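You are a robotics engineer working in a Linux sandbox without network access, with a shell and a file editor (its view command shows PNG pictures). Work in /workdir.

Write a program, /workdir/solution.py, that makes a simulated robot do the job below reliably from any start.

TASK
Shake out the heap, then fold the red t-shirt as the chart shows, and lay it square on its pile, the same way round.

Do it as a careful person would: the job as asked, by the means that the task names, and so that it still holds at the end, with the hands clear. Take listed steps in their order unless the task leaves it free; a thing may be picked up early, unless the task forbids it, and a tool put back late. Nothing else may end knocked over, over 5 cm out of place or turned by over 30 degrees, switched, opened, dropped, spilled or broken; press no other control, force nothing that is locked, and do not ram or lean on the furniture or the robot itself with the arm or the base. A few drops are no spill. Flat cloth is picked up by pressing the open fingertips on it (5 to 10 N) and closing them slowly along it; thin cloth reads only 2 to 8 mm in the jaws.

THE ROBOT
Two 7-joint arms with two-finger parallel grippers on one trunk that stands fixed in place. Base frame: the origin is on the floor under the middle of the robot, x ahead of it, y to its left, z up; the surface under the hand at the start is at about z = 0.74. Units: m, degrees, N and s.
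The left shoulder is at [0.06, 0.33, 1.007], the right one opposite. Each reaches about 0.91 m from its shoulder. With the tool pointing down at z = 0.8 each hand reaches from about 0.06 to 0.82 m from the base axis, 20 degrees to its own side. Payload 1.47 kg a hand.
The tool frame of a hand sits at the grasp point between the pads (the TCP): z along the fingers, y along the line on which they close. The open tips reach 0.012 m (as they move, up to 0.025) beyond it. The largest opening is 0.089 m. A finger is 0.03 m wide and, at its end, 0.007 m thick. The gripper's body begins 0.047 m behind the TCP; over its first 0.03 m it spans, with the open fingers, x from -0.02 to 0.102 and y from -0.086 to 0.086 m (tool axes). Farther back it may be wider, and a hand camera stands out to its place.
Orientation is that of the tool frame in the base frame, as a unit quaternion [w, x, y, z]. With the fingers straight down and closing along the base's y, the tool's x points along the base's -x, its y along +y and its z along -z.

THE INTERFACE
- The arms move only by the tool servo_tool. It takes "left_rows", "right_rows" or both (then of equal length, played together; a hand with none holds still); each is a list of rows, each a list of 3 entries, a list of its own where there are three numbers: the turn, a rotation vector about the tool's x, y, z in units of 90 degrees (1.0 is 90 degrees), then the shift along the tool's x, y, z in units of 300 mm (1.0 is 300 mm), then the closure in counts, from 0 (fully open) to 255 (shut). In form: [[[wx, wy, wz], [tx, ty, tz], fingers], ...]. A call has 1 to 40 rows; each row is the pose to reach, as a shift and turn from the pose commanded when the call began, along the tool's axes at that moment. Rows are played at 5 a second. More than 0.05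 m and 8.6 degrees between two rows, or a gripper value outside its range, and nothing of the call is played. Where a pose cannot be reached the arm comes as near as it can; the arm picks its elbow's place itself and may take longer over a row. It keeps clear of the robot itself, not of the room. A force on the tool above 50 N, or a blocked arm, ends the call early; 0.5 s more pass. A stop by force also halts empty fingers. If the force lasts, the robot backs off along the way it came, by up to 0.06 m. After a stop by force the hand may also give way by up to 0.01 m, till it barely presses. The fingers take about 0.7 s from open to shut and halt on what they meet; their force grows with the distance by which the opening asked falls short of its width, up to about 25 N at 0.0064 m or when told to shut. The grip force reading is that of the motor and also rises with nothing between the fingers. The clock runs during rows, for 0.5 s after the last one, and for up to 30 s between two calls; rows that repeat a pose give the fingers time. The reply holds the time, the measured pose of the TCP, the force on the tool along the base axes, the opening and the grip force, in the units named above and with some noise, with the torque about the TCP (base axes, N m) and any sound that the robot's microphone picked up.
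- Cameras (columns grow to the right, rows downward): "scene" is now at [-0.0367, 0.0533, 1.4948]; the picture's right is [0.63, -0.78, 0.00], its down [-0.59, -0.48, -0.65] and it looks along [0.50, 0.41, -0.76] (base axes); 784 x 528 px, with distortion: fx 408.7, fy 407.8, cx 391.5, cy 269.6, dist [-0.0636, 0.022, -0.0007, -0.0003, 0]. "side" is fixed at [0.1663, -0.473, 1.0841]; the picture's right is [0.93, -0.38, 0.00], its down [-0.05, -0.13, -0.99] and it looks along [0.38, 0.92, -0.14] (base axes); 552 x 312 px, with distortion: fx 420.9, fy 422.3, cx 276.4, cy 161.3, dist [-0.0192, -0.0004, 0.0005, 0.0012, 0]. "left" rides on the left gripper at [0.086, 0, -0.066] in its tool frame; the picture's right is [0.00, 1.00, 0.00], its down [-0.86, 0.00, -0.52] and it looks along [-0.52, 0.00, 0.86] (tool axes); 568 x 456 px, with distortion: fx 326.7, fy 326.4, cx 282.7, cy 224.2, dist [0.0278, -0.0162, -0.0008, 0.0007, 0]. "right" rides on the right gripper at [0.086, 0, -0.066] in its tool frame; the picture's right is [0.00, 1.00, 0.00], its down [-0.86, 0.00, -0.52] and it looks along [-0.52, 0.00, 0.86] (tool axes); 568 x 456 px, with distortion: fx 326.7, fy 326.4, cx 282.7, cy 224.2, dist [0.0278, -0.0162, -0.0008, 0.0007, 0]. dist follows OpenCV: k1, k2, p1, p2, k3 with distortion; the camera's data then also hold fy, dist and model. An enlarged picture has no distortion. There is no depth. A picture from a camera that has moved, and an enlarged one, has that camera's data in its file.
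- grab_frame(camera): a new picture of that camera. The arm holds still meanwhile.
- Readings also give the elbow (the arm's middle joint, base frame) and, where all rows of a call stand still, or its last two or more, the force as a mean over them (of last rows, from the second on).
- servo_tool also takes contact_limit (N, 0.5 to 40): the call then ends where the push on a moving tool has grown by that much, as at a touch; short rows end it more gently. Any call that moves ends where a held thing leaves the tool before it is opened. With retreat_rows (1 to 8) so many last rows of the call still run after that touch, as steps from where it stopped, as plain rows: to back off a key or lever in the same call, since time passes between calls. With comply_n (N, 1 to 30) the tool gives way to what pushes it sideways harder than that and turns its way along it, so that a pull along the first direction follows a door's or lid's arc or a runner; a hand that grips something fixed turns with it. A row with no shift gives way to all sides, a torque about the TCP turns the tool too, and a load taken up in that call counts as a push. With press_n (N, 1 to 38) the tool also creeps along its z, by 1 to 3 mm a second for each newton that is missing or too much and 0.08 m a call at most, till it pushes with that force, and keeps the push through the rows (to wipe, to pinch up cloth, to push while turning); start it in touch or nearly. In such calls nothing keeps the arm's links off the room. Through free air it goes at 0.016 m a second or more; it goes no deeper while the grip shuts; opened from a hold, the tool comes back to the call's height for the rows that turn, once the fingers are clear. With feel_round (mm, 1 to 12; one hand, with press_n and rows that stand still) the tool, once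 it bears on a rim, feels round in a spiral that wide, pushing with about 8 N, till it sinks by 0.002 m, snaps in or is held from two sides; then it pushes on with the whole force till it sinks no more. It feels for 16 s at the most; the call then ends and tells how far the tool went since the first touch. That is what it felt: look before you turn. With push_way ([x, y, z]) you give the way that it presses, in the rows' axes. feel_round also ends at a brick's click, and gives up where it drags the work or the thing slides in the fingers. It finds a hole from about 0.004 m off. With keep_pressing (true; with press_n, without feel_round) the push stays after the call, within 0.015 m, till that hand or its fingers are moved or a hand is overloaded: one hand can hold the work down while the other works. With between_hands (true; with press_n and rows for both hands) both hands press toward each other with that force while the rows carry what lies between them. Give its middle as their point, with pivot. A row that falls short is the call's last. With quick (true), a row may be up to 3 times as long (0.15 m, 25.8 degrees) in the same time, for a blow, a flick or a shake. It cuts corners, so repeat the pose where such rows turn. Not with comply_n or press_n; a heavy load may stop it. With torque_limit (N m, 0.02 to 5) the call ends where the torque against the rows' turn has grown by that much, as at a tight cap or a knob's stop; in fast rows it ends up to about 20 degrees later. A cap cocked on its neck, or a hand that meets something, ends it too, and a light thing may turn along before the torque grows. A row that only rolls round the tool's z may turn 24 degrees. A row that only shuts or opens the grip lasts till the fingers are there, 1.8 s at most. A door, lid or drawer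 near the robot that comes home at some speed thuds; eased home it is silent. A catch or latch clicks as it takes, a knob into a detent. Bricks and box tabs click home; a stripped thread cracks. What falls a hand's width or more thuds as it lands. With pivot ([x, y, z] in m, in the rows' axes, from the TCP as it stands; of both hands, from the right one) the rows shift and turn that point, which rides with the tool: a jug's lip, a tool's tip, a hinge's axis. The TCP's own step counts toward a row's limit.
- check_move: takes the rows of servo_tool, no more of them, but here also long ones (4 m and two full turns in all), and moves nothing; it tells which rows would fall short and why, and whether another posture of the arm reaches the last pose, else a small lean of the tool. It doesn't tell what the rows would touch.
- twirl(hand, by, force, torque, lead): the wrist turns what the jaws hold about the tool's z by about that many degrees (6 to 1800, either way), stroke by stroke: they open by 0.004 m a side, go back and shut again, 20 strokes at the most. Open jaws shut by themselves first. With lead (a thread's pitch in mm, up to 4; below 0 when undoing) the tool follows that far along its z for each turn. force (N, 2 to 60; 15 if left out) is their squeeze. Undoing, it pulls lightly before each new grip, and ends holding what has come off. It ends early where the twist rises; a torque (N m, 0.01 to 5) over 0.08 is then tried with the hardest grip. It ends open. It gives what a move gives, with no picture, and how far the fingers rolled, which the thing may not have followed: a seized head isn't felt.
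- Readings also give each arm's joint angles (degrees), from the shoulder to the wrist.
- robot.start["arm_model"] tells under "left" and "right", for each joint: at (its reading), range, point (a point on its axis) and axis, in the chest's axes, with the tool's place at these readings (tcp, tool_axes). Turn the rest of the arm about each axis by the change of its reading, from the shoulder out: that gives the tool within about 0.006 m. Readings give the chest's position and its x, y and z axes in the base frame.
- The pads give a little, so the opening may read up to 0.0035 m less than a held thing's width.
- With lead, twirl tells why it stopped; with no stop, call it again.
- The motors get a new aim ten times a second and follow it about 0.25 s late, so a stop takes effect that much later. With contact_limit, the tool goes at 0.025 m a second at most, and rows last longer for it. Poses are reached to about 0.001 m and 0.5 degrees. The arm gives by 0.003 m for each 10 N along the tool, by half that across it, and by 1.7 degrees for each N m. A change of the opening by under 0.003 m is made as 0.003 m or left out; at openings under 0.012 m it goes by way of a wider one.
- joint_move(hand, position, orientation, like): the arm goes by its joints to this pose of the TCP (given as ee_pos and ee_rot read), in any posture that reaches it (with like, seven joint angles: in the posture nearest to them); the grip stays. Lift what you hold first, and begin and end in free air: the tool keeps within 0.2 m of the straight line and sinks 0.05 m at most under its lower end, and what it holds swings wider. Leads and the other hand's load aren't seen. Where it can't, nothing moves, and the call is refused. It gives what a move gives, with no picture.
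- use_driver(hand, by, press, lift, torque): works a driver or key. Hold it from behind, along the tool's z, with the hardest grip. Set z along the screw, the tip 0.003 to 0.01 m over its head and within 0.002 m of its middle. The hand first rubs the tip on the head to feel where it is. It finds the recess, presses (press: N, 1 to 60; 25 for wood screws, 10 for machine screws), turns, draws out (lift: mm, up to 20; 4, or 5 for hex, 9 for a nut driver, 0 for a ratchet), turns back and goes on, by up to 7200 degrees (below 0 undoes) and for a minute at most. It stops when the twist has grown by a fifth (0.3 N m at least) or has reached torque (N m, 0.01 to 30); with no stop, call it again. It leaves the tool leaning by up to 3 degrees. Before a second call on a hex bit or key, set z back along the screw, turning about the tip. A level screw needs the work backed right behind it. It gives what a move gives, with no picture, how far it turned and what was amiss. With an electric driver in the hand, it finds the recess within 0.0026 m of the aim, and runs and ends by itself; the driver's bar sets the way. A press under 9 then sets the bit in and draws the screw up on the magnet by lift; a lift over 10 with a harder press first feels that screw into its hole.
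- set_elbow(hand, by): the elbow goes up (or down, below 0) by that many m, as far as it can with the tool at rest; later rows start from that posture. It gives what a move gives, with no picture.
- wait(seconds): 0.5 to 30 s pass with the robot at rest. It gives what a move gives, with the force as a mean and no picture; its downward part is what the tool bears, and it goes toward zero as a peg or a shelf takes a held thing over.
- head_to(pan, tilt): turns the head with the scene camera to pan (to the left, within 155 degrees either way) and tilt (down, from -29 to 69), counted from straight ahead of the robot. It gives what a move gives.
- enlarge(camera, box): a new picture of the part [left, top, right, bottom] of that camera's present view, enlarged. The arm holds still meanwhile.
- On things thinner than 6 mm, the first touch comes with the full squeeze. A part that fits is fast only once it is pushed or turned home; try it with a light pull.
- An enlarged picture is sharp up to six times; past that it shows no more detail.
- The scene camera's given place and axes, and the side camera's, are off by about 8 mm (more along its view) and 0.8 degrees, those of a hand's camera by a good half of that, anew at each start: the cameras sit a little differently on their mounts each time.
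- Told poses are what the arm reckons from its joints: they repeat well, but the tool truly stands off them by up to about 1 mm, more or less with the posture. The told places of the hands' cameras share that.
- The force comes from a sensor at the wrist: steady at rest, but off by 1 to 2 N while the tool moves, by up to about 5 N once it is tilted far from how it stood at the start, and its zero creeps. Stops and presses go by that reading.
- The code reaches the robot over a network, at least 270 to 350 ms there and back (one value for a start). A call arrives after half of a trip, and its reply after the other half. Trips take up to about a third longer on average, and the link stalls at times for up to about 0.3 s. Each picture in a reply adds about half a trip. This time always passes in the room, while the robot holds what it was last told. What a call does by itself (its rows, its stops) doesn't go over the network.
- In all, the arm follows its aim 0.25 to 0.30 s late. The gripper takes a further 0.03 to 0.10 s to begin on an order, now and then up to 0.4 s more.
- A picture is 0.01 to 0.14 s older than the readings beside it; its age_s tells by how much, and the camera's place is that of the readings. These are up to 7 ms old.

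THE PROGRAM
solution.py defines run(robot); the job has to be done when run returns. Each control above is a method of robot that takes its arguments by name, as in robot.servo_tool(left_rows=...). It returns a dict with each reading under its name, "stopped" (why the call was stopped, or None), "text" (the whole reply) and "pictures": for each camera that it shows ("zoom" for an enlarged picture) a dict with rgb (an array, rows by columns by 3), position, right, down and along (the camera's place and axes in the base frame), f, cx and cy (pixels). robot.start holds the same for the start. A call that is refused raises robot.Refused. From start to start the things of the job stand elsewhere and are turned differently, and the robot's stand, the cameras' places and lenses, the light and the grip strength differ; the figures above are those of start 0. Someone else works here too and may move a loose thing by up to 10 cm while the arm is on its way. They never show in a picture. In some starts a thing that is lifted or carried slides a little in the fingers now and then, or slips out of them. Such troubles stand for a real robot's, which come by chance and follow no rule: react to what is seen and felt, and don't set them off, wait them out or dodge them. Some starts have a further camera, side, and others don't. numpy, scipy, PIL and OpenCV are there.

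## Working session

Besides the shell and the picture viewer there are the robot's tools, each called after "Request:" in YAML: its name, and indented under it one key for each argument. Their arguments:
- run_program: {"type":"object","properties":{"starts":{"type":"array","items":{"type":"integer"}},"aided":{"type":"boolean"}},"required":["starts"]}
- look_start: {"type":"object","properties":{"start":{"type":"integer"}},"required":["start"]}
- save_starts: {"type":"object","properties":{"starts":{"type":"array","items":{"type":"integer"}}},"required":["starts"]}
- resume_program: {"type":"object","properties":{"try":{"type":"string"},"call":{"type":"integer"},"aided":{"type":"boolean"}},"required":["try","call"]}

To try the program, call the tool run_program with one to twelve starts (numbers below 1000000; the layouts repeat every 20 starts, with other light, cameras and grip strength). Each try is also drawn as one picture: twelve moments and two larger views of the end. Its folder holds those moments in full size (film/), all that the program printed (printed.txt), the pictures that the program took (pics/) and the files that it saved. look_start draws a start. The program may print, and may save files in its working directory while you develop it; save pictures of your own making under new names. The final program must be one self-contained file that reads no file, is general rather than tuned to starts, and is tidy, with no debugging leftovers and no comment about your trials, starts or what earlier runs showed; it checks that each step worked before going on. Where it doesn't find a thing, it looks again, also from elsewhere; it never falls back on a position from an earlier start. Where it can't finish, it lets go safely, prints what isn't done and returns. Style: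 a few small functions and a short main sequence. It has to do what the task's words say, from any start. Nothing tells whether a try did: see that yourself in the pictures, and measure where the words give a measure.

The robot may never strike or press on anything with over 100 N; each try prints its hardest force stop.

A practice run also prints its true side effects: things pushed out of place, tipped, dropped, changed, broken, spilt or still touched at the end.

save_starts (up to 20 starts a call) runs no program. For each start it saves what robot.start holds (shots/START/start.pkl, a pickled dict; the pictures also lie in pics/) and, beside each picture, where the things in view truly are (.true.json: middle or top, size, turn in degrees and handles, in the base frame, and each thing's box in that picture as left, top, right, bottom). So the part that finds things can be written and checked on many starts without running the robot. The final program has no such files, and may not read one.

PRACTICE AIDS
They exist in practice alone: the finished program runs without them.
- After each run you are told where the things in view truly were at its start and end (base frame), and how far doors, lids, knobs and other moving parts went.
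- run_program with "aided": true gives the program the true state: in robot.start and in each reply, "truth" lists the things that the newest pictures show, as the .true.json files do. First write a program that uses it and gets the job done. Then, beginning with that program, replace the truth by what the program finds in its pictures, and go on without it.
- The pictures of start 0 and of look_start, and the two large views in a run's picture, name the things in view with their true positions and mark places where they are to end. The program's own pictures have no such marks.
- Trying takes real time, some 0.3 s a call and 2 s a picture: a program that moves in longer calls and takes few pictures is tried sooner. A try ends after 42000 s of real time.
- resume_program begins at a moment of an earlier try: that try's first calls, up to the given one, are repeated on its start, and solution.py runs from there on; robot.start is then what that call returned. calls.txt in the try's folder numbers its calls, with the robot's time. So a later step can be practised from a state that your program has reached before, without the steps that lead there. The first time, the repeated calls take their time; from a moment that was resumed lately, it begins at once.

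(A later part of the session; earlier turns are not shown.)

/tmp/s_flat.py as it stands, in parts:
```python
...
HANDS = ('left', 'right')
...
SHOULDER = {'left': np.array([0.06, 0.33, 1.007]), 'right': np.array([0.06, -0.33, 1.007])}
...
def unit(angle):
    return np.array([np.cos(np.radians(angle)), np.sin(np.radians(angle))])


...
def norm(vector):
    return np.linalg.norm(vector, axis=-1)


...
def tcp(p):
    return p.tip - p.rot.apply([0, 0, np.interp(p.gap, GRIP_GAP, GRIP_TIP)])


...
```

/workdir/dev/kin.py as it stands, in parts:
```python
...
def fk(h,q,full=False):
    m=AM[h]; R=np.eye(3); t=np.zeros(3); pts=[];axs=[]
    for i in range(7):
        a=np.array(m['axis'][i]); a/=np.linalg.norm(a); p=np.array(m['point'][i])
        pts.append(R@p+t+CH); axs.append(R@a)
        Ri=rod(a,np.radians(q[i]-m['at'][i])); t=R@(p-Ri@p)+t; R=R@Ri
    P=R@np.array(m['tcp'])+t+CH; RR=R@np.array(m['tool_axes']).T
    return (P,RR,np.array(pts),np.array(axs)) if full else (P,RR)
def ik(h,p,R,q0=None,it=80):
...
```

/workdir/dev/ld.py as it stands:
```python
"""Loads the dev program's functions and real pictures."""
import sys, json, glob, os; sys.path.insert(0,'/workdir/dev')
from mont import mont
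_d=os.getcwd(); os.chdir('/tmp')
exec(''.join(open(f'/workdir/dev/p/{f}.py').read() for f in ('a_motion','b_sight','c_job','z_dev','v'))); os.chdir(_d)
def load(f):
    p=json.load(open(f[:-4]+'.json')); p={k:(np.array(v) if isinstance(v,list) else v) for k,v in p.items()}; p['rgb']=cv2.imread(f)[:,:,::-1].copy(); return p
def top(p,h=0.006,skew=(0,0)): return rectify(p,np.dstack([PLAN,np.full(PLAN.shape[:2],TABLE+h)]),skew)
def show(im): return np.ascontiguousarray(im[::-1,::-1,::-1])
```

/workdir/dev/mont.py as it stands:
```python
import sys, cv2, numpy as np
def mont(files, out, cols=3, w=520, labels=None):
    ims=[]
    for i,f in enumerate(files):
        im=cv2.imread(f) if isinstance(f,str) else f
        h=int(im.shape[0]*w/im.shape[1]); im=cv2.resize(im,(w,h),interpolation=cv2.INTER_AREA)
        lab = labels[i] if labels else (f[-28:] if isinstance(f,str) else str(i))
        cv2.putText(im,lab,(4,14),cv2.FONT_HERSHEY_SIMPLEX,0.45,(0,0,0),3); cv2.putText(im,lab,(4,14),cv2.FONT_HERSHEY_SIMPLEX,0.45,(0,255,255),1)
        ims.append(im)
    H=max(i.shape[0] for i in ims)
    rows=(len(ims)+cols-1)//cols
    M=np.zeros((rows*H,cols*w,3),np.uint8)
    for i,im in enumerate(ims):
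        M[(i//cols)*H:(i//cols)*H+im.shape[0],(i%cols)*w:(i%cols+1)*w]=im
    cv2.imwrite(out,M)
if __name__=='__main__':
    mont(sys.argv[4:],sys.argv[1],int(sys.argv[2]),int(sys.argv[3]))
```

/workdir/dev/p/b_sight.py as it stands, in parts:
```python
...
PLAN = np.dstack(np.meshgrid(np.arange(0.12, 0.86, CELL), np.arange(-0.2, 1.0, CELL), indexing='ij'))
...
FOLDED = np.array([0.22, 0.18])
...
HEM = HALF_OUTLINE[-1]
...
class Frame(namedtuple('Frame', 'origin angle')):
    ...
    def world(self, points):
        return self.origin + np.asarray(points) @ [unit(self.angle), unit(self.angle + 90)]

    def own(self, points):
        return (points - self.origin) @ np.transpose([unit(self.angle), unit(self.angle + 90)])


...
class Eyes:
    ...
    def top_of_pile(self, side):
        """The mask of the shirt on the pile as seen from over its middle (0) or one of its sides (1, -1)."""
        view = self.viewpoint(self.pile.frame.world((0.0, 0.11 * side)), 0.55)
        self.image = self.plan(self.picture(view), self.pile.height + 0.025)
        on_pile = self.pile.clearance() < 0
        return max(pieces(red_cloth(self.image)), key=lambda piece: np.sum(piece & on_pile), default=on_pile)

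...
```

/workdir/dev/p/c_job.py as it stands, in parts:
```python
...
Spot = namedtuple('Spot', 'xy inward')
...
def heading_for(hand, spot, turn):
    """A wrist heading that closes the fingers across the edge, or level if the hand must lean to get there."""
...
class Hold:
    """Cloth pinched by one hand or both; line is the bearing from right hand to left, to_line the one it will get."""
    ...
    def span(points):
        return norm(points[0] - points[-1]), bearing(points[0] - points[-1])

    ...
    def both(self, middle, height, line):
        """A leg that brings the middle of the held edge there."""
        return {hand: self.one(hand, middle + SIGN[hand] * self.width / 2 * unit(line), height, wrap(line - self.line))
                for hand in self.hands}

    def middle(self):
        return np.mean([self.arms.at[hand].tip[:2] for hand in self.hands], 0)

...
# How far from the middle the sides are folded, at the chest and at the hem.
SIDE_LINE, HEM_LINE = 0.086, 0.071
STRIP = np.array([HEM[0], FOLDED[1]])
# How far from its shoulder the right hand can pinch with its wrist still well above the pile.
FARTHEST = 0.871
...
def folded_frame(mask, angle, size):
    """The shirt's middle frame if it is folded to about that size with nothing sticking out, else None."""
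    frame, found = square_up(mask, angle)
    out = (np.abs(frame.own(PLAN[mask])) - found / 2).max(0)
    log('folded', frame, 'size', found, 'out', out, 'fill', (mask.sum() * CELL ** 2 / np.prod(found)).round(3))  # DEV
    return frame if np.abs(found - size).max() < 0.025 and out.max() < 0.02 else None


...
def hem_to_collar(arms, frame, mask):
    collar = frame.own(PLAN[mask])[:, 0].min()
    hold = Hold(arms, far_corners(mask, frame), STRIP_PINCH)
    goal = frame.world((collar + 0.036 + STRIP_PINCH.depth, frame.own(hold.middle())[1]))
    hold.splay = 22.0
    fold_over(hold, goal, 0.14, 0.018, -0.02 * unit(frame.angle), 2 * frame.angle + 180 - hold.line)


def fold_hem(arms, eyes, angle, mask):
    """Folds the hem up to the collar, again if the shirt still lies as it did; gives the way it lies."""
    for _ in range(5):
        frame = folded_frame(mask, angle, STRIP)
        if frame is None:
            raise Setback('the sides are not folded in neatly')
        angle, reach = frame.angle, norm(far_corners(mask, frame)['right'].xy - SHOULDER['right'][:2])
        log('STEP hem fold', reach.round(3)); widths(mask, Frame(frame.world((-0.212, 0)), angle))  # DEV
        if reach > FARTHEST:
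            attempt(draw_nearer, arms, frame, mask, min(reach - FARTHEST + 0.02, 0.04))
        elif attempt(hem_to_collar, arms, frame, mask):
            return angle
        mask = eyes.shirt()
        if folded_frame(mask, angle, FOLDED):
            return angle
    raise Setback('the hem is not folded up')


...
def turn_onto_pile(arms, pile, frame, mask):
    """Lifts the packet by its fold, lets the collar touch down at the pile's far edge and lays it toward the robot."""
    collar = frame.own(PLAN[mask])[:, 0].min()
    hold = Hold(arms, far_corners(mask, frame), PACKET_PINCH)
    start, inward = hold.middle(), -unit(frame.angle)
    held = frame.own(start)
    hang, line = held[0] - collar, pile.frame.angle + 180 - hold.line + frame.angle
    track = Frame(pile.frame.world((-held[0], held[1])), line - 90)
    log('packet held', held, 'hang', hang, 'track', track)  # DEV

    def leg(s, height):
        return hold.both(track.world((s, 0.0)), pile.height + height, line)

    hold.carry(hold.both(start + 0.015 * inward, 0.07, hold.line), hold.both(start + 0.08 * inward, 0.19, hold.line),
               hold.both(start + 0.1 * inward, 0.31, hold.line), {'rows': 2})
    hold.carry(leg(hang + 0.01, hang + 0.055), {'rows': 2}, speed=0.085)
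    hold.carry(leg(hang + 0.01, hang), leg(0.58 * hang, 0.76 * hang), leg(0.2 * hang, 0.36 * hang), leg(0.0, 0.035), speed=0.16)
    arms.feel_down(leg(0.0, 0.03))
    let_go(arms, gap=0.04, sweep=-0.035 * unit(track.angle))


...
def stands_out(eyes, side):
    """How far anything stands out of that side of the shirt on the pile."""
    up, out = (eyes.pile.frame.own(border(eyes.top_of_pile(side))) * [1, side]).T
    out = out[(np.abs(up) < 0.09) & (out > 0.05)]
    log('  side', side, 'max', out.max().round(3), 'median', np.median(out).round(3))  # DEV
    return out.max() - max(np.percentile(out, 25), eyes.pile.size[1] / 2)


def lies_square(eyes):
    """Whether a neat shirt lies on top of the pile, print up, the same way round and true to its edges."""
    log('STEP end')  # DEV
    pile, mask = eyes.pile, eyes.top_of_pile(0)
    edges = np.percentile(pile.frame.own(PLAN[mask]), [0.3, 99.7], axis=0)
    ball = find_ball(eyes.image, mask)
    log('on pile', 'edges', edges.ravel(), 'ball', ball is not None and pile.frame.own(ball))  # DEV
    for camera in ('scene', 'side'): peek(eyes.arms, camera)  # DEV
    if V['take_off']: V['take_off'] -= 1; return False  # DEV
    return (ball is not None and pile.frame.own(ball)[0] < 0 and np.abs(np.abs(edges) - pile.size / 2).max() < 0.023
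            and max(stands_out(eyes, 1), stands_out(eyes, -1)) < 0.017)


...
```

```bash
cd /workdir; python3 - <<'E'
import sys; sys.path.insert(0,'/workdir/dev')
from ld import *
import kin
print(kin.AM['left']['range']); print(kin.AM['right']['range'])
class H(Hold):
    def __init__(s): pass
for name,(L,R,ang) in {'203':((0.33,0.492),(0.295,0.387),-16),'210':((0.306,0.529),(0.275,0.426),-17),'73':((0.32,0.549),(0.292,0.463),-22),'208':((0.321,0.496),(0.297,0.40),-16)}.items():
    for d in (0,0.03,0.05):
        h=H(); h.hands=list(HANDS); l,r=np.array(L),np.array(R)
        sp={'left':Spot(l+0.35*unit(ang),ang+180),'right':Spot(r+0.35*unit(ang),ang+180)}
        h.heading={k:heading_for(k,s,0) for k,s in sp.items()}; h.splay=22; h.width,h.line=Hold.span([l,r])
        leg=h.both((l+r)/2-d*unit(ang),0.018,h.line); out=[]; W={}
        for k,p in leg.items():
            q,e=kin.ik(k,tcp(p),p.rot.as_matrix(),q0={'left':[-40,6,0,140,14,50,17],'right':[67,58,8,66,-6,32,22]}[k]); P,RR,pts,ax=kin.fk(k,q,True); W[k]=pts
            out.append(f"{k[0]} {p.tip.round(3)} q{np.round(q).astype(int)} e{e*1000:.1f} z{p.rot.apply([0,0,1]).round(2)}")
        print(name,d,*out,'wrists apart',norm(W['left'][5]-W['right'][5]).round(3),'r wrist to l shoulder',norm(W['right'][5]-SHOULDER['left']).round(3))
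E
grep -h "ASTRAY\|STOP" runs/02[0-2]_start*/log.txt runs/018_start*/log.txt | cut -c1-400 | head; grep -h -A14 "STEP hem fold" runs/01[5-8]_start*/log.txt runs/022_start*/log.txt | grep " n1[5-8] " | grep "|r" | sed -E 's/.*\|l \[([^]]*)\] e([0-9]+).*q\[([^]]*)\] \|r \[([^]]*)\] e([0-9]+).*q\[([^]]*)\].*/\1 e\2 q \3 | \4 e\5 q \6/' | awk '$1<0.4' | sort -k2 -n | head -50
```

```text
[[-175.0, 175.0], [-116.0, 118.0], [-175.0, 175.0], [-3.0, 181.0], [-175.0, 175.0], [-95.0, 178.0], [-175.0, 175.0]]
[[-175.0, 175.0], [-116.0, 118.0], [-175.0, 175.0], [-3.0, 181.0], [-175.0, 175.0], [-95.0, 178.0], [-175.0, 175.0]]
203 0 l [0.33  0.492 0.762] q[-39   6   1 143  15  51  24] e0.1 z[-0.12 -0.36 -0.93] r [0.295 0.387 0.763] q[67 54  6 75 -6 30 21] e0.1 z[ 0.09  0.36 -0.93] wrists apart 0.324 r wrist to l shoulder 0.22
203 0.03 l [0.301 0.5   0.762] q[-41   4  -1 146  14  51  21] e0.1 z[-0.12 -0.36 -0.93] r [0.266 0.395 0.763] q[65 55 11 74 -2 32 20] e0.1 z[-0.01  0.38 -0.93] wrists apart 0.322 r wrist to l shoulder 0.213
203 0.05 l [0.282 0.506 0.762] q[-43   2  -3 148  12  51  19] e0.1 z[-0.12 -0.36 -0.93] r [0.247 0.401 0.763] q[63 56 14 72  1 33 18] e0.2 z[-0.08  0.38 -0.92] wrists apart 0.32 r wrist to l shoulder 0.208
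210 0 l [0.306 0.529 0.762] q[-43   7  -3 141  13  52  17] e0.1 z[-0.11 -0.36 -0.93] r [0.275 0.426 0.763] q[68 64  9 56 -3 40 18] e0.2 z[ 0.01  0.36 -0.93] wrists apart 0.315 r wrist to l shoulder 0.203
210 0.03 l [0.277 0.538 0.762] q[-45   5  -5 144  11  52  15] e0.2 z[-0.11 -0.36 -0.93] r [0.246 0.435 0.762] q[68 67 12 49  0 46 18] e0.2 z[-0.09  0.34 -0.93] wrists apart 0.306 r wrist to l shoulder 0.194
210 0.05 l [0.258 0.544 0.762] q[-47   4  -6 145  10  52  13] e0.1 z[-0.11 -0.36 -0.93] r [0.227 0.441 0.762] q[68 69 14 46  3 48 18] e0.1 z[-0.16  0.35 -0.92] wrists apart 0.306 r wrist to l shoulder 0.19
73 0 l [0.32  0.549 0.762] q[-44  11  -3 136  12  54  13] e0.1 z[-0.12 -0.36 -0.93] r [0.292 0.463 0.765] q[69 68  8 54 -3 28 19] e0.1 z[ 0.08  0.5  -0.86] wrists apart 0.34 r wrist to l shoulder 0.206
73 0.03 l [0.292 0.56  0.762] q[-46   9  -4 138  11  54  10] e0.2 z[-0.12 -0.36 -0.93] r [0.264 0.474 0.765] q[68 70 12 49  0 32 18] e0.2 z[-0.01  0.51 -0.86] wrists apart 0.336 r wrist to l shoulder 0.195
73 0.05 l [0.274 0.568 0.762] q[-47   9  -5 139  10  54   8] e0.1 z[-0.12 -0.36 -0.93] r [0.246 0.482 0.765] q[69 72 14 45  2 35 18] e0.1 z[-0.07  0.52 -0.85] wrists apart 0.335 r wrist to l shoulder 0.188
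208 0 l [0.321 0.496 0.762] q[-41   5   0 144  16  50  21] e0.1 z[-0.09 -0.36 -0.93] r [0.297 0.4   0.763] q[67 57  6 70 -6 32 21] e0.1 z[ 0.09  0.36 -0.93] wrists apart 0.313 r wrist to l shoulder 0.217
208 0.03 l [0.292 0.504 0.762] q[-43   2  -2 147  15  50  18] e0.1 z[-0.09 -0.36 -0.93] r [0.268 0.408 0.763] q[66 58 11 68 -2 35 19] e0.1 z[-0.01  0.37 -0.93] wrists apart 0.31 r wrist to l shoulder 0.209
208 0.05 l [0.273 0.51  0.762] q[-44   1  -4 149  13  50  16] e0.2 z[-0.09 -0.36 -0.93] r [0.249 0.414 0.763] q[65 59 14 66  1 37 18] e0.1 z[-0.08  0.37 -0.92] wrists apart 0.308 r wrist to l shoulder 0.203
0.302 0.459 0.763 e1 q -43, -2, 4, 153, 21, 48, 30 | 0.29  0.359 0.763 e1 q 72, 48, -1, 85, 12, 26, 5
0.294 0.474 0.763 e3 q -64, -1, 23, 151, 17, 49, 24 | 0.27  0.371 0.762 e1 q 62, 50, 13, 84, -6, 26, 19
0.31  0.475 0.762 e0 q -56, 1, 16, 150, 18, 48, 27 | 0.29  0.368 0.762 e1 q 63, 50, 11, 82, -10, 27, 21
0.31  0.475 0.762 e1 q -60, 1, 20, 149, 18, 48, 26 | 0.291 0.368 0.765 e2 q 62, 50, 11, 82, -10, 27, 22
0.308 0.481 0.762 e1 q -54, 2, 14, 148, 16, 49, 23 | 0.278 0.368 0.763 e0 q 61, 50, 14, 83, -11, 27, 26
0.291 0.482 0.763 e2 q -28, -1, -15, 151, 17, 49, 28 | 0.274 0.385 0.763 e0 q 61, 53, 15, 78, -11, 29, 16
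0.314 0.482 0.763 e2 q -31, 3, -9, 146, 16, 51, 21 | 0.285 0.394 0.762 e1 q 70, 55, 3, 72, 2, 32, 17
0.287 0.484 0.763 e1 q -26, -3, -19, 154, 19, 46, 36 | 0.285 0.377 0.762 e1 q 60, 53, 14, 78, -7, 29, 6
0.303 0.484 0.763 e1 q -62, 1, 21, 149, 16, 49, 22 | 0.282 0.381 0.762 e1 q 72, 52, 0, 78, 8, 28, 18
0.321 0.489 0.763 e1 q -62, 6, 23, 144, 12, 51, 18 | 0.282 0.385 0.764 e1 q 64, 53, 11, 77, -8, 29, 31
0.285 0.49  0.762 e1 q -40, 0, -4, 150, 15, 49, 18 | 0.259 0.383 0.763 e1 q 60, 52, 18, 80, -8, 28, 24
0.283 0.491 0.763 e2 q -61, -1, 16, 151, 17, 49, 23 | 0.267 0.384 0.763 e2 q 65, 52, 10, 78, 0, 29, 17
0.291 0.492 0.762 e1 q -45, 1, 1, 150, 16, 49, 25 | 0.272 0.393 0.761 e2 q 62, 55, 15, 75, -9, 30, 17
0.33  0.492 0.761 e1 q -42, 6, 4, 143, 14, 50, 17 | 0.295 0.387 0.763 e1 q 67, 54, 6, 75, -5, 30, 31
0.296 0.493 0.762 e2 q -34, 2, -9, 148, 16, 50, 21 | 0.272 0.389 0.764 e2 q 61, 54, 15, 76, -9, 30, 23
0.296 0.494 0.762 e2 q -45, 1, 1, 149, 17, 49, 27 | 0.28  0.396 0.762 e1 q 63, 55, 13, 73, -9, 31, 15
0.321 0.494 0.763 e1 q -29, 5, -11, 144, 17, 51, 20 | 0.29  0.386 0.764 e1 q 64, 54, 11, 76, -10, 30, 28
0.321 0.496 0.763 e2 q -33, 5, -8, 144, 17, 51, 24 | 0.297 0.4   0.764 e2 q 65, 57, 9, 70, -10, 32, 20
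0.322 0.497 0.763 e1 q -69, 6, 28, 144, 13, 50, 24 | 0.291 0.378 0.762 e1 q 64, 52, 9, 79, -9, 28, 25
0.285 0.498 0.762 e1 q -36, 1, -9, 150, 15, 49, 20 | 0.263 0.4   0.763 e0 q 63, 56, 14, 72, -4, 32, 21
0.307 0.498 0.763 e1 q -61, 4, 20, 145, 11, 51, 19 | 0.269 0.394 0.764 e2 q 62, 55, 15, 74, -8, 32, 26
0.301 0.5   0.761 e1 q -40, 3, -4, 148, 17, 49, 25 | 0.283 0.397 0.763 e2 q 56, 58, 24, 71, -24, 34, 26
0.311 0.5   0.763 e3 q -52, 5, 11, 144, 12, 52, 16 | 0.279 0.413 0.764 e1 q 67, 60, 10, 63, -4, 38, 29
0.315 0.501 0.764 e2 q -57, 4, 15, 146, 17, 49, 31 | 0.302 0.399 0.761 e2 q 58, 59, 19, 68, -18, 34, 18
0.301 0.505 0.764 e1 q -30, 4, -14, 145, 15, 52, 18 | 0.27  0.402 0.762 e0 q 64, 57, 14, 70, -7, 33, 22
0.313 0.505 0.764 e2 q -62, 6, 20, 143, 12, 51, 22 | 0.283 0.406 0.764 e2 q 64, 58, 13, 67, -9, 34, 24
0.314 0.506 0.762 e1 q -35, 6, -6, 142, 12, 53, 11 | 0.277 0.423 0.765 e3 q 67, 64, 11, 56, -7, 42, 32
0.297 0.508 0.763 e0 q -65, 4, 21, 146, 11, 51, 21 | 0.266 0.407 0.762 e1 q 63, 59, 16, 67, -7, 36, 19
0.306 0.51  0.763 e2 q -28, 5, -15, 144, 15, 52, 18 | 0.276 0.416 0.762 e2 q 65, 61, 13, 62, -8, 37, 22
0.297 0.511 0.761 e2 q -56, 4, 10, 145, 13, 50, 19 | 0.273 0.421 0.763 e1 q 66, 62, 11, 60, -5, 39, 22
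0.304 0.511 0.763 e1 q -32, 5, -11, 144, 14, 52, 17 | 0.272 0.409 0.764 e1 q 66, 58, 11, 66, -4, 36, 25
0.317 0.512 0.763 e1 q -31, 7, -11, 141, 14, 53, 18 | 0.277 0.406 0.763 e1 q 62, 59, 16, 67, -12, 36, 21
0.317 0.512 0.764 e2 q -62, 6, 19, 143, 12, 51, 29 | 0.289 0.399 0.763 e0 q 63, 57, 13, 70, -12, 33, 15
0.304 0.514 0.764 e2 q -60, 6, 16, 143, 11, 52, 18 | 0.269 0.412 0.761 e2 q 65, 59, 12, 65, -4, 36, 25
0.316 0.516 0.763 e1 q -45, 6, 2, 142, 14, 52, 22 | 0.287 0.412 0.763 e0 q 64, 60, 14, 64, -12, 36, 23
0.302 0.517 0.761 e1 q -22, 6, -22, 143, 14, 52, 11 | 0.257 0.399 0.762 e1 q 62, 57, 17, 71, -7, 34, 28
0.326 0.518 0.763 e1 q -29, 9, -11, 138, 11, 54, 6 | 0.273 0.422 0.762 e1 q 67, 65, 12, 54, -8, 44, 36
0.308 0.52  0.764 e2 q -22, 6, -22, 142, 16, 53, 15 | 0.276 0.423 0.763 e1 q 63, 64, 18, 58, -14, 40, 28
0.326 0.522 0.763 e1 q -29, 9, -13, 139, 15, 54, 11 | 0.286 0.422 0.764 e1 q 69, 62, 6, 58, -2, 39, 30
0.299 0.526 0.761 e1 q -61, 7, 15, 142, 9, 52, 14 | 0.262 0.426 0.762 e1 q 67, 64, 12, 54, -3, 43, 26
0.299 0.529 0.762 e1 q -30, 6, -17, 143, 16, 52, 21 | 0.274 0.425 0.764 e2 q 64, 64, 16, 58, -10, 40, 16
0.306 0.529 0.764 e2 q -41, 7, -5, 141, 13, 53, 19 | 0.275 0.426 0.763 e2 q 66, 64, 12, 57, -7, 40, 20
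0.304 0.535 0.763 e1 q -57, 8, 11, 140, 9, 53, 16 | 0.267 0.434 0.761 e2 q 66, 66, 15, 52, -8, 42, 25
0.308 0.537 0.762 e1 q -27, 8, -19, 140, 15, 53, 17 | 0.278 0.442 0.766 e3 q 65, 65, 14, 55, -10, 36, 19
0.318 0.538 0.764 e2 q -28, 10, -17, 137, 14, 54, 9 | 0.277 0.438 0.763 e0 q 67, 66, 11, 54, -6, 39, 29
0.313 0.541 0.763 e1 q -61, 9, 15, 138, 9, 53, 19 | 0.281 0.441 0.764 e1 q 67, 65, 10, 56, -4, 36, 22
0.301 0.543 0.763 e1 q -31, 8, -16, 140, 15, 53, 16 | 0.273 0.441 0.764 e2 q 67, 65, 11, 55, -3, 38, 18
0.319 0.545 0.763 e1 q -42, 11, -2, 136, 9, 55, 9 | 0.266 0.443 0.764 e3 q 65, 68, 17, 50, -11, 42, 31
0.315 0.546 0.761 e2 q -74, 12, 28, 137, 6, 53, 24 | 0.276 0.429 0.762 e1 q 64, 65, 16, 56, -12, 40, 18
0.332 0.546 0.762 e1 q -71, 14, 28, 134, 3, 54, 23 | 0.284 0.43  0.761 e2 q 67, 64, 10, 56, -7, 38, 19
```

```bash
cd /workdir; python3 - <<'E'
p='/workdir/dev/p/c_job.py'
s=open(p).read()
def rep(old,new,n=1):
    global s
    assert s.count(old)==n,(old,s.count(old)); s=s.replace(old,new)
rep("""SIDE_LINE, HEM_LINE = 0.086, 0.071
STRIP = np.array([HEM[0], FOLDED[1]])
""","""SIDE_LINE, HEM_LINE = 0.083, 0.069
# The shirt's size with the sides folded in, and with the hem folded up; turning it over draws it out to its final length.
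STRIP, PACKET = np.array([HEM[0], FOLDED[1]]), FOLDED - [0.024, 0]
""")
rep("""    goal = frame.world((collar + 0.036 + STRIP_PINCH.depth, frame.own(hold.middle())[1]))
""","""    goal = frame.world((collar + 0.006 + STRIP_PINCH.depth, frame.own(hold.middle())[1]))
    goal = goal + V['later'] * unit(frame.angle)  # DEV
""")
rep("folded_frame(mask, angle, FOLDED)","folded_frame(mask, angle, PACKET)",2)
rep("pile.frame.world((-held[0], held[1]))","pile.frame.world((-held[0] - 0.004, held[1]))")
rep("""    edges = np.percentile(pile.frame.own(PLAN[mask]), [0.3, 99.7], axis=0)
""","""    low, high = np.percentile(pile.frame.own(PLAN[mask]), [0.3, 99.7], axis=0)
    misfit = np.abs([low + pile.size / 2, high - pile.size / 2, high - low - pile.size]).max()
""")
rep("'edges', edges.ravel(), 'ball'","'edges', low, high, 'misfit', misfit.round(3), 'ball'")
rep("""    return (ball is not None and pile.frame.own(ball)[0] < 0 and np.abs(np.abs(edges) - pile.size / 2).max() < 0.023
            and max(stands_out(eyes, 1), stands_out(eyes, -1)) < 0.017)
""","""    return (ball is not None and pile.frame.own(ball)[0] < 0 and misfit < 0.025
            and max(stands_out(eyes, 1), stands_out(eyes, -1)) < 0.017)
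""")
rep("print up, the same way round and true to its edges.","print up, the same way round and true to its size and edges.")
open(p,'w').write(s)
p='/workdir/dev/p/b_sight.py'
s=open(p).read()
rep("self.pile.height + 0.025)\n        on_pile","self.pile.height + 0.014)\n        on_pile")
open(p,'w').write(s)
E
cat > dev/p/v.py <<'E'
V = dict(limit=400, take_off=0, slips=[], later=0.0)
def variant(k):
    global STRIP_PINCH
    if k in (1, 7, 10, 14):
        STRIP_PINCH = STRIP_PINCH._replace(depth=0.032); return dict(later=0.0, deep=1)
    return {}
E
grep -n "FOLDED" dev/p/*.py | cut -c1-170; cat dev/mk.sh; sh dev/mk.sh; python3 -m py_compile solution.py; rm -rf __pycache__
```

```text
dev/p/b_sight.py:11:FOLDED = np.array([0.22, 0.18])
dev/p/b_sight.py:176:        if ball is not None and np.abs(size - FOLDED).max() < 0.04 and cv2.contourArea(hull) > 0.87 * np.prod(size):
dev/p/c_job.py:330:STRIP, PACKET = np.array([HEM[0], FOLDED[1]]), FOLDED - [0.024, 0]
dev/p/x.py:54:    frame = folded_frame(mask, -21.0, FOLDED)
#!/bin/bash
cd /workdir/dev/p; cat a_motion.py b_sight.py c_job.py z_dev.py v.py > ${1:-/workdir/solution.py}
```

Request:
run_program:
  starts: [1041,1042,1043,1046,1047,1048,1050,1053,1054,1055,1056,1058]
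  aided: true

```text
start 1041: the program ran to its end; ended at 218 s after 109 calls; force stops 0; side effects: none; picture: runs/024_start1041/film.png
truly, at the start (base frame, m): red t-shirt middle [0.443, 0.434, 0.772], its own corners (two of the hem, then the upper outer ends) [[0.364, 0.43, 0.741], [0.436, 0.439, 0.741], [0.492, 0.336, 0.741], [0.388, 0.511, 0.741]], the middle of its top edge [0.527, 0.412, 0.745], 20% lying open; folded red t-shirt middle [0.392, 0.055, 0.779], turned -74.0 degrees; folded red t-shirt middle [0.402, 0.066, 0.758], turned -77.0 degrees; shirt board middle [0.396, 0.06, 0.746], turned -75.0 degrees
truly, at the end (base frame, m): red t-shirt middle [0.382, 0.055, 0.805], its own corners (two of the hem, then the upper outer ends) [[0.447, 0.108, 0.791], [0.465, 0.028, 0.808], [0.397, 0.082, 0.796], [0.435, 0.039, 0.817]], the middle of its top edge [0.489, 0.09, 0.791], 26% lying open; folded red t-shirt middle [0.392, 0.055, 0.779], turned -74.0 degrees

start 1042: the program ran to its end; ended at 202 s after 100 calls; force stops 0; side effects: none; picture: runs/024_start1042/film.png
truly, at the start (base frame, m): red t-shirt middle [0.443, 0.434, 0.772], its own corners (two of the hem, then the upper outer ends) [[0.364, 0.43, 0.741], [0.436, 0.439, 0.741], [0.492, 0.336, 0.741], [0.388, 0.511, 0.741]], the middle of its top edge [0.527, 0.412, 0.745], 20% lying open; folded red t-shirt middle [0.457, 0.074, 0.779], turned -86.0 degrees; folded red t-shirt middle [0.469, 0.08, 0.758], turned -89.0 degrees; shirt board middle [0.462, 0.079, 0.746], turned -88.0 degrees
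truly, at the end (base frame, m): red t-shirt middle [0.451, 0.078, 0.805], its own corners (two of the hem, then the upper outer ends) [[0.519, 0.109, 0.796], [0.536, 0.02, 0.799], [0.473, 0.134, 0.812], [0.482, 0.063, 0.808]], the middle of its top edge [0.556, 0.087, 0.791], 26% lying open; folded red t-shirt middle [0.457, 0.074, 0.779], turned -86.0 degrees

start 1043: the program ran to its end; ended at 285 s after 138 calls; force stops 0; side effects: none; picture: runs/024_start1043/film.png
truly, at the start (base frame, m): red t-shirt middle [0.437, 0.416, 0.772], its own corners (two of the hem, then the upper outer ends) [[0.516, 0.42, 0.741], [0.444, 0.411, 0.741], [0.388, 0.514, 0.741], [0.492, 0.339, 0.741]], the middle of its top edge [0.353, 0.438, 0.745], 20% lying open; folded red t-shirt middle [0.352, 0.03, 0.779], turned -89.0 degrees; folded red t-shirt middle [0.362, 0.034, 0.758], turned -92.0 degrees; shirt board middle [0.358, 0.035, 0.746], turned -90.0 degrees
truly, at the end (base frame, m): red t-shirt middle [0.338, 0.036, 0.803], its own corners (two of the hem, then the upper outer ends) [[0.424, 0.067, 0.81], [0.442, 0.012, 0.802], [0.343, 0.083, 0.801], [0.343, 0.015, 0.815]], the middle of its top edge [0.451, 0.044, 0.798], 26% lying open; folded red t-shirt middle [0.352, 0.03, 0.779], turned -89.0 degrees

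start 1046: the program ran to its end; ended at 321 s after 150 calls; force stops 0; side effects: none; picture: runs/024_start1046/film.png
truly, at the start (base frame, m): red t-shirt middle [0.437, 0.416, 0.772], its own corners (two of the hem, then the upper outer ends) [[0.516, 0.42, 0.741], [0.444, 0.411, 0.741], [0.388, 0.514, 0.741], [0.492, 0.339, 0.741]], the middle of its top edge [0.353, 0.438, 0.745], 20% lying open; folded red t-shirt middle [0.403, 0.077, 0.779], turned -106.0 degrees; folded red t-shirt middle [0.413, 0.078, 0.758], turned -108.0 degrees; shirt board middle [0.41, 0.08, 0.746], turned -107.0 degrees
truly, at the end (base frame, m): red t-shirt middle [0.395, 0.078, 0.803], its own corners (two of the hem, then the upper outer ends) [[0.479, 0.11, 0.794], [0.469, 0.013, 0.794], [0.446, 0.1, 0.799], [0.408, 0.032, 0.808]], the middle of its top edge [0.514, 0.048, 0.791], 28% lying open; folded red t-shirt middle [0.403, 0.077, 0.779], turned -106.0 degrees

start 1047: the program ran to its end; ended at 230 s after 112 calls; force stops 0; side effects: none; picture: runs/024_start1047/film.png
truly, at the start (base frame, m): red t-shirt middle [0.443, 0.434, 0.772], its own corners (two of the hem, then the upper outer ends) [[0.364, 0.43, 0.741], [0.436, 0.439, 0.741], [0.492, 0.336, 0.741], [0.388, 0.511, 0.741]], the middle of its top edge [0.527, 0.412, 0.745], 20% lying open; folded red t-shirt middle [0.456, 0.071, 0.779], turned -63.0 degrees; folded red t-shirt middle [0.463, 0.076, 0.758], turned -66.0 degrees; shirt board middle [0.458, 0.077, 0.746], turned -65.0 degrees
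truly, at the end (base frame, m): red t-shirt middle [0.439, 0.07, 0.804], its own corners (two of the hem, then the upper outer ends) [[0.51, 0.139, 0.799], [0.559, 0.056, 0.797], [0.435, 0.127, 0.801], [0.491, 0.09, 0.812]], the middle of its top edge [0.542, 0.119, 0.797], 27% lying open; folded red t-shirt middle [0.456, 0.071, 0.779], turned -63.0 degrees

start 1048: the program ran to its end; ended at 272 s after 137 calls; force stops 0; side effects: none; picture: runs/024_start1048/film.png
truly, at the start (base frame, m): red t-shirt middle [0.437, 0.416, 0.772], its own corners (two of the hem, then the upper outer ends) [[0.516, 0.421, 0.741], [0.444, 0.412, 0.741], [0.387, 0.514, 0.741], [0.492, 0.339, 0.741]], the middle of its top edge [0.353, 0.438, 0.745], 20% lying open; folded red t-shirt middle [0.482, 0.078, 0.779], turned -101.0 degrees; folded red t-shirt middle [0.491, 0.076, 0.758], turned -104.0 degrees; shirt board middle [0.488, 0.081, 0.746], turned -102.0 degrees
truly, at the end (base frame, m): red t-shirt middle [0.469, 0.086, 0.804], its own corners (two of the hem, then the upper outer ends) [[0.56, 0.106, 0.807], [0.558, 0.039, 0.801], [0.515, 0.132, 0.802], [0.474, 0.054, 0.815]], the middle of its top edge [0.583, 0.075, 0.792], 26% lying open; folded red t-shirt middle [0.482, 0.078, 0.779], turned -101.0 degrees

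start 1050: the program ran to its end; ended at 309 s after 148 calls; force stops 0; side effects: none; picture: runs/024_start1050/film.png
truly, at the start (base frame, m): red t-shirt middle [0.437, 0.416, 0.772], its own corners (two of the hem, then the upper outer ends) [[0.516, 0.421, 0.741], [0.444, 0.412, 0.741], [0.387, 0.514, 0.741], [0.492, 0.339, 0.741]], the middle of its top edge [0.353, 0.438, 0.745], 20% lying open; folded red t-shirt middle [0.474, 0.077, 0.779], turned -92.0 degrees; folded red t-shirt middle [0.484, 0.077, 0.758], turned -95.0 degrees; shirt board middle [0.48, 0.081, 0.746], turned -94.0 degrees
truly, at the end (base frame, m): red t-shirt middle [0.463, 0.085, 0.805], its own corners (two of the hem, then the upper outer ends) [[0.55, 0.104, 0.815], [0.544, 0.049, 0.799], [0.494, 0.139, 0.805], [0.503, 0.06, 0.808]], the middle of its top edge [0.573, 0.079, 0.791], 24% lying open; folded red t-shirt middle [0.474, 0.077, 0.779], turned -92.0 degrees

start 1053: the program ran to its end; ended at 318 s after 156 calls; force stops 0; side effects: none; picture: runs/024_start1053/film.png
truly, at the start (base frame, m): red t-shirt middle [0.437, 0.416, 0.772], its own corners (two of the hem, then the upper outer ends) [[0.516, 0.421, 0.741], [0.444, 0.412, 0.741], [0.387, 0.514, 0.741], [0.492, 0.339, 0.741]], the middle of its top edge [0.353, 0.438, 0.745], 20% lying open; folded red t-shirt middle [0.464, 0.084, 0.779], turned -80.0 degrees; folded red t-shirt middle [0.475, 0.096, 0.758], turned -83.0 degrees; shirt board middle [0.468, 0.089, 0.746], turned -82.0 degrees
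truly, at the end (base frame, m): red t-shirt middle [0.446, 0.08, 0.804], its own corners (two of the hem, then the upper outer ends) [[0.528, 0.142, 0.795], [0.55, 0.059, 0.802], [0.468, 0.126, 0.806], [0.474, 0.068, 0.811]], the middle of its top edge [0.567, 0.088, 0.791], 27% lying open; folded red t-shirt middle [0.464, 0.084, 0.779], turned -80.0 degrees

start 1054: the program ran to its end; ended at 234 s after 115 calls; force stops 0; side effects: none; picture: runs/024_start1054/film.png
truly, at the start (base frame, m): red t-shirt middle [0.443, 0.434, 0.772], its own corners (two of the hem, then the upper outer ends) [[0.364, 0.43, 0.741], [0.436, 0.439, 0.741], [0.492, 0.336, 0.741], [0.388, 0.511, 0.741]], the middle of its top edge [0.527, 0.412, 0.745], 20% lying open; folded red t-shirt middle [0.419, 0.039, 0.779], turned -87.0 degrees; folded red t-shirt middle [0.43, 0.045, 0.758], turned -90.0 degrees; shirt board middle [0.424, 0.044, 0.746], turned -88.0 degrees
truly, at the end (base frame, m): red t-shirt middle [0.404, 0.04, 0.805], its own corners (two of the hem, then the upper outer ends) [[0.488, 0.066, 0.806], [0.49, 0.007, 0.803], [0.409, 0.095, 0.811], [0.46, 0.069, 0.819]], the middle of its top edge [0.525, 0.041, 0.791], 27% lying open; folded red t-shirt middle [0.419, 0.039, 0.779], turned -87.0 degrees

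start 1055: the program ran to its end; ended at 272 s after 126 calls; force stops 0; side effects: none; picture: runs/024_start1055/film.png
truly, at the start (base frame, m): red t-shirt middle [0.437, 0.416, 0.772], its own corners (two of the hem, then the upper outer ends) [[0.516, 0.421, 0.741], [0.444, 0.412, 0.741], [0.387, 0.514, 0.741], [0.492, 0.339, 0.741]], the middle of its top edge [0.353, 0.438, 0.745], 20% lying open; folded red t-shirt middle [0.495, 0.072, 0.779], turned -90.0 degrees; folded red t-shirt middle [0.505, 0.075, 0.758], turned -93.0 degrees; shirt board middle [0.501, 0.076, 0.746], turned -91.0 degrees
truly, at the end (base frame, m): red t-shirt middle [0.489, 0.077, 0.804], its own corners (two of the hem, then the upper outer ends) [[0.572, 0.121, 0.796], [0.574, 0.01, 0.804], [0.501, 0.113, 0.81], [0.497, 0.066, 0.817]], the middle of its top edge [0.599, 0.067, 0.8], 26% lying open; folded red t-shirt middle [0.495, 0.072, 0.779], turned -90.0 degrees; folded red t-shirt middle [0.505, 0.075, 0.758], turned -93.0 degrees

start 1056: the program ran to its end; ended at 248 s after 124 calls; force stops 0; side effects: none; picture: runs/024_start1056/film.png
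truly, at the start (base frame, m): red t-shirt middle [0.443, 0.434, 0.772], its own corners (two of the hem, then the upper outer ends) [[0.364, 0.43, 0.741], [0.436, 0.439, 0.741], [0.492, 0.336, 0.741], [0.388, 0.511, 0.741]], the middle of its top edge [0.527, 0.412, 0.745], 20% lying open; folded red t-shirt middle [0.357, 0.061, 0.779], turned -100.0 degrees; folded red t-shirt middle [0.366, 0.058, 0.758], turned -103.0 degrees; shirt board middle [0.363, 0.064, 0.746], turned -101.0 degrees
truly, at the end (base frame, m): red t-shirt middle [0.344, 0.071, 0.807], its own corners (two of the hem, then the upper outer ends) [[0.439, 0.122, 0.798], [0.426, 0.008, 0.797], [0.366, 0.107, 0.812], [0.398, 0.04, 0.81]], the middle of its top edge [0.457, 0.054, 0.791], 25% lying open; folded red t-shirt middle [0.357, 0.061, 0.779], turned -100.0 degrees

start 1058: the program ran to its end; ended at 233 s after 113 calls; force stops 0; side effects: none; picture: runs/024_start1058/film.png
truly, at the start (base frame, m): red t-shirt middle [0.443, 0.434, 0.772], its own corners (two of the hem, then the upper outer ends) [[0.364, 0.43, 0.741], [0.436, 0.439, 0.741], [0.492, 0.336, 0.741], [0.388, 0.511, 0.741]], the middle of its top edge [0.527, 0.412, 0.745], 20% lying open; folded red t-shirt middle [0.426, 0.069, 0.779], turned -77.0 degrees; folded red t-shirt middle [0.437, 0.081, 0.758], turned -80.0 degrees; shirt board middle [0.43, 0.075, 0.746], turned -78.0 degrees
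truly, at the end (base frame, m): red t-shirt middle [0.405, 0.068, 0.804], its own corners (two of the hem, then the upper outer ends) [[0.499, 0.11, 0.791], [0.503, 0.043, 0.803], [0.418, 0.12, 0.805], [0.455, 0.062, 0.802]], the middle of its top edge [0.521, 0.105, 0.793], 26% lying open; folded red t-shirt middle [0.426, 0.069, 0.779], turned -77.0 degrees; folded red t-shirt middle [0.437, 0.081, 0.758], turned -80.0 degrees; shirt board middle [0.43, 0.075, 0.746], turned -78.0 degrees
```

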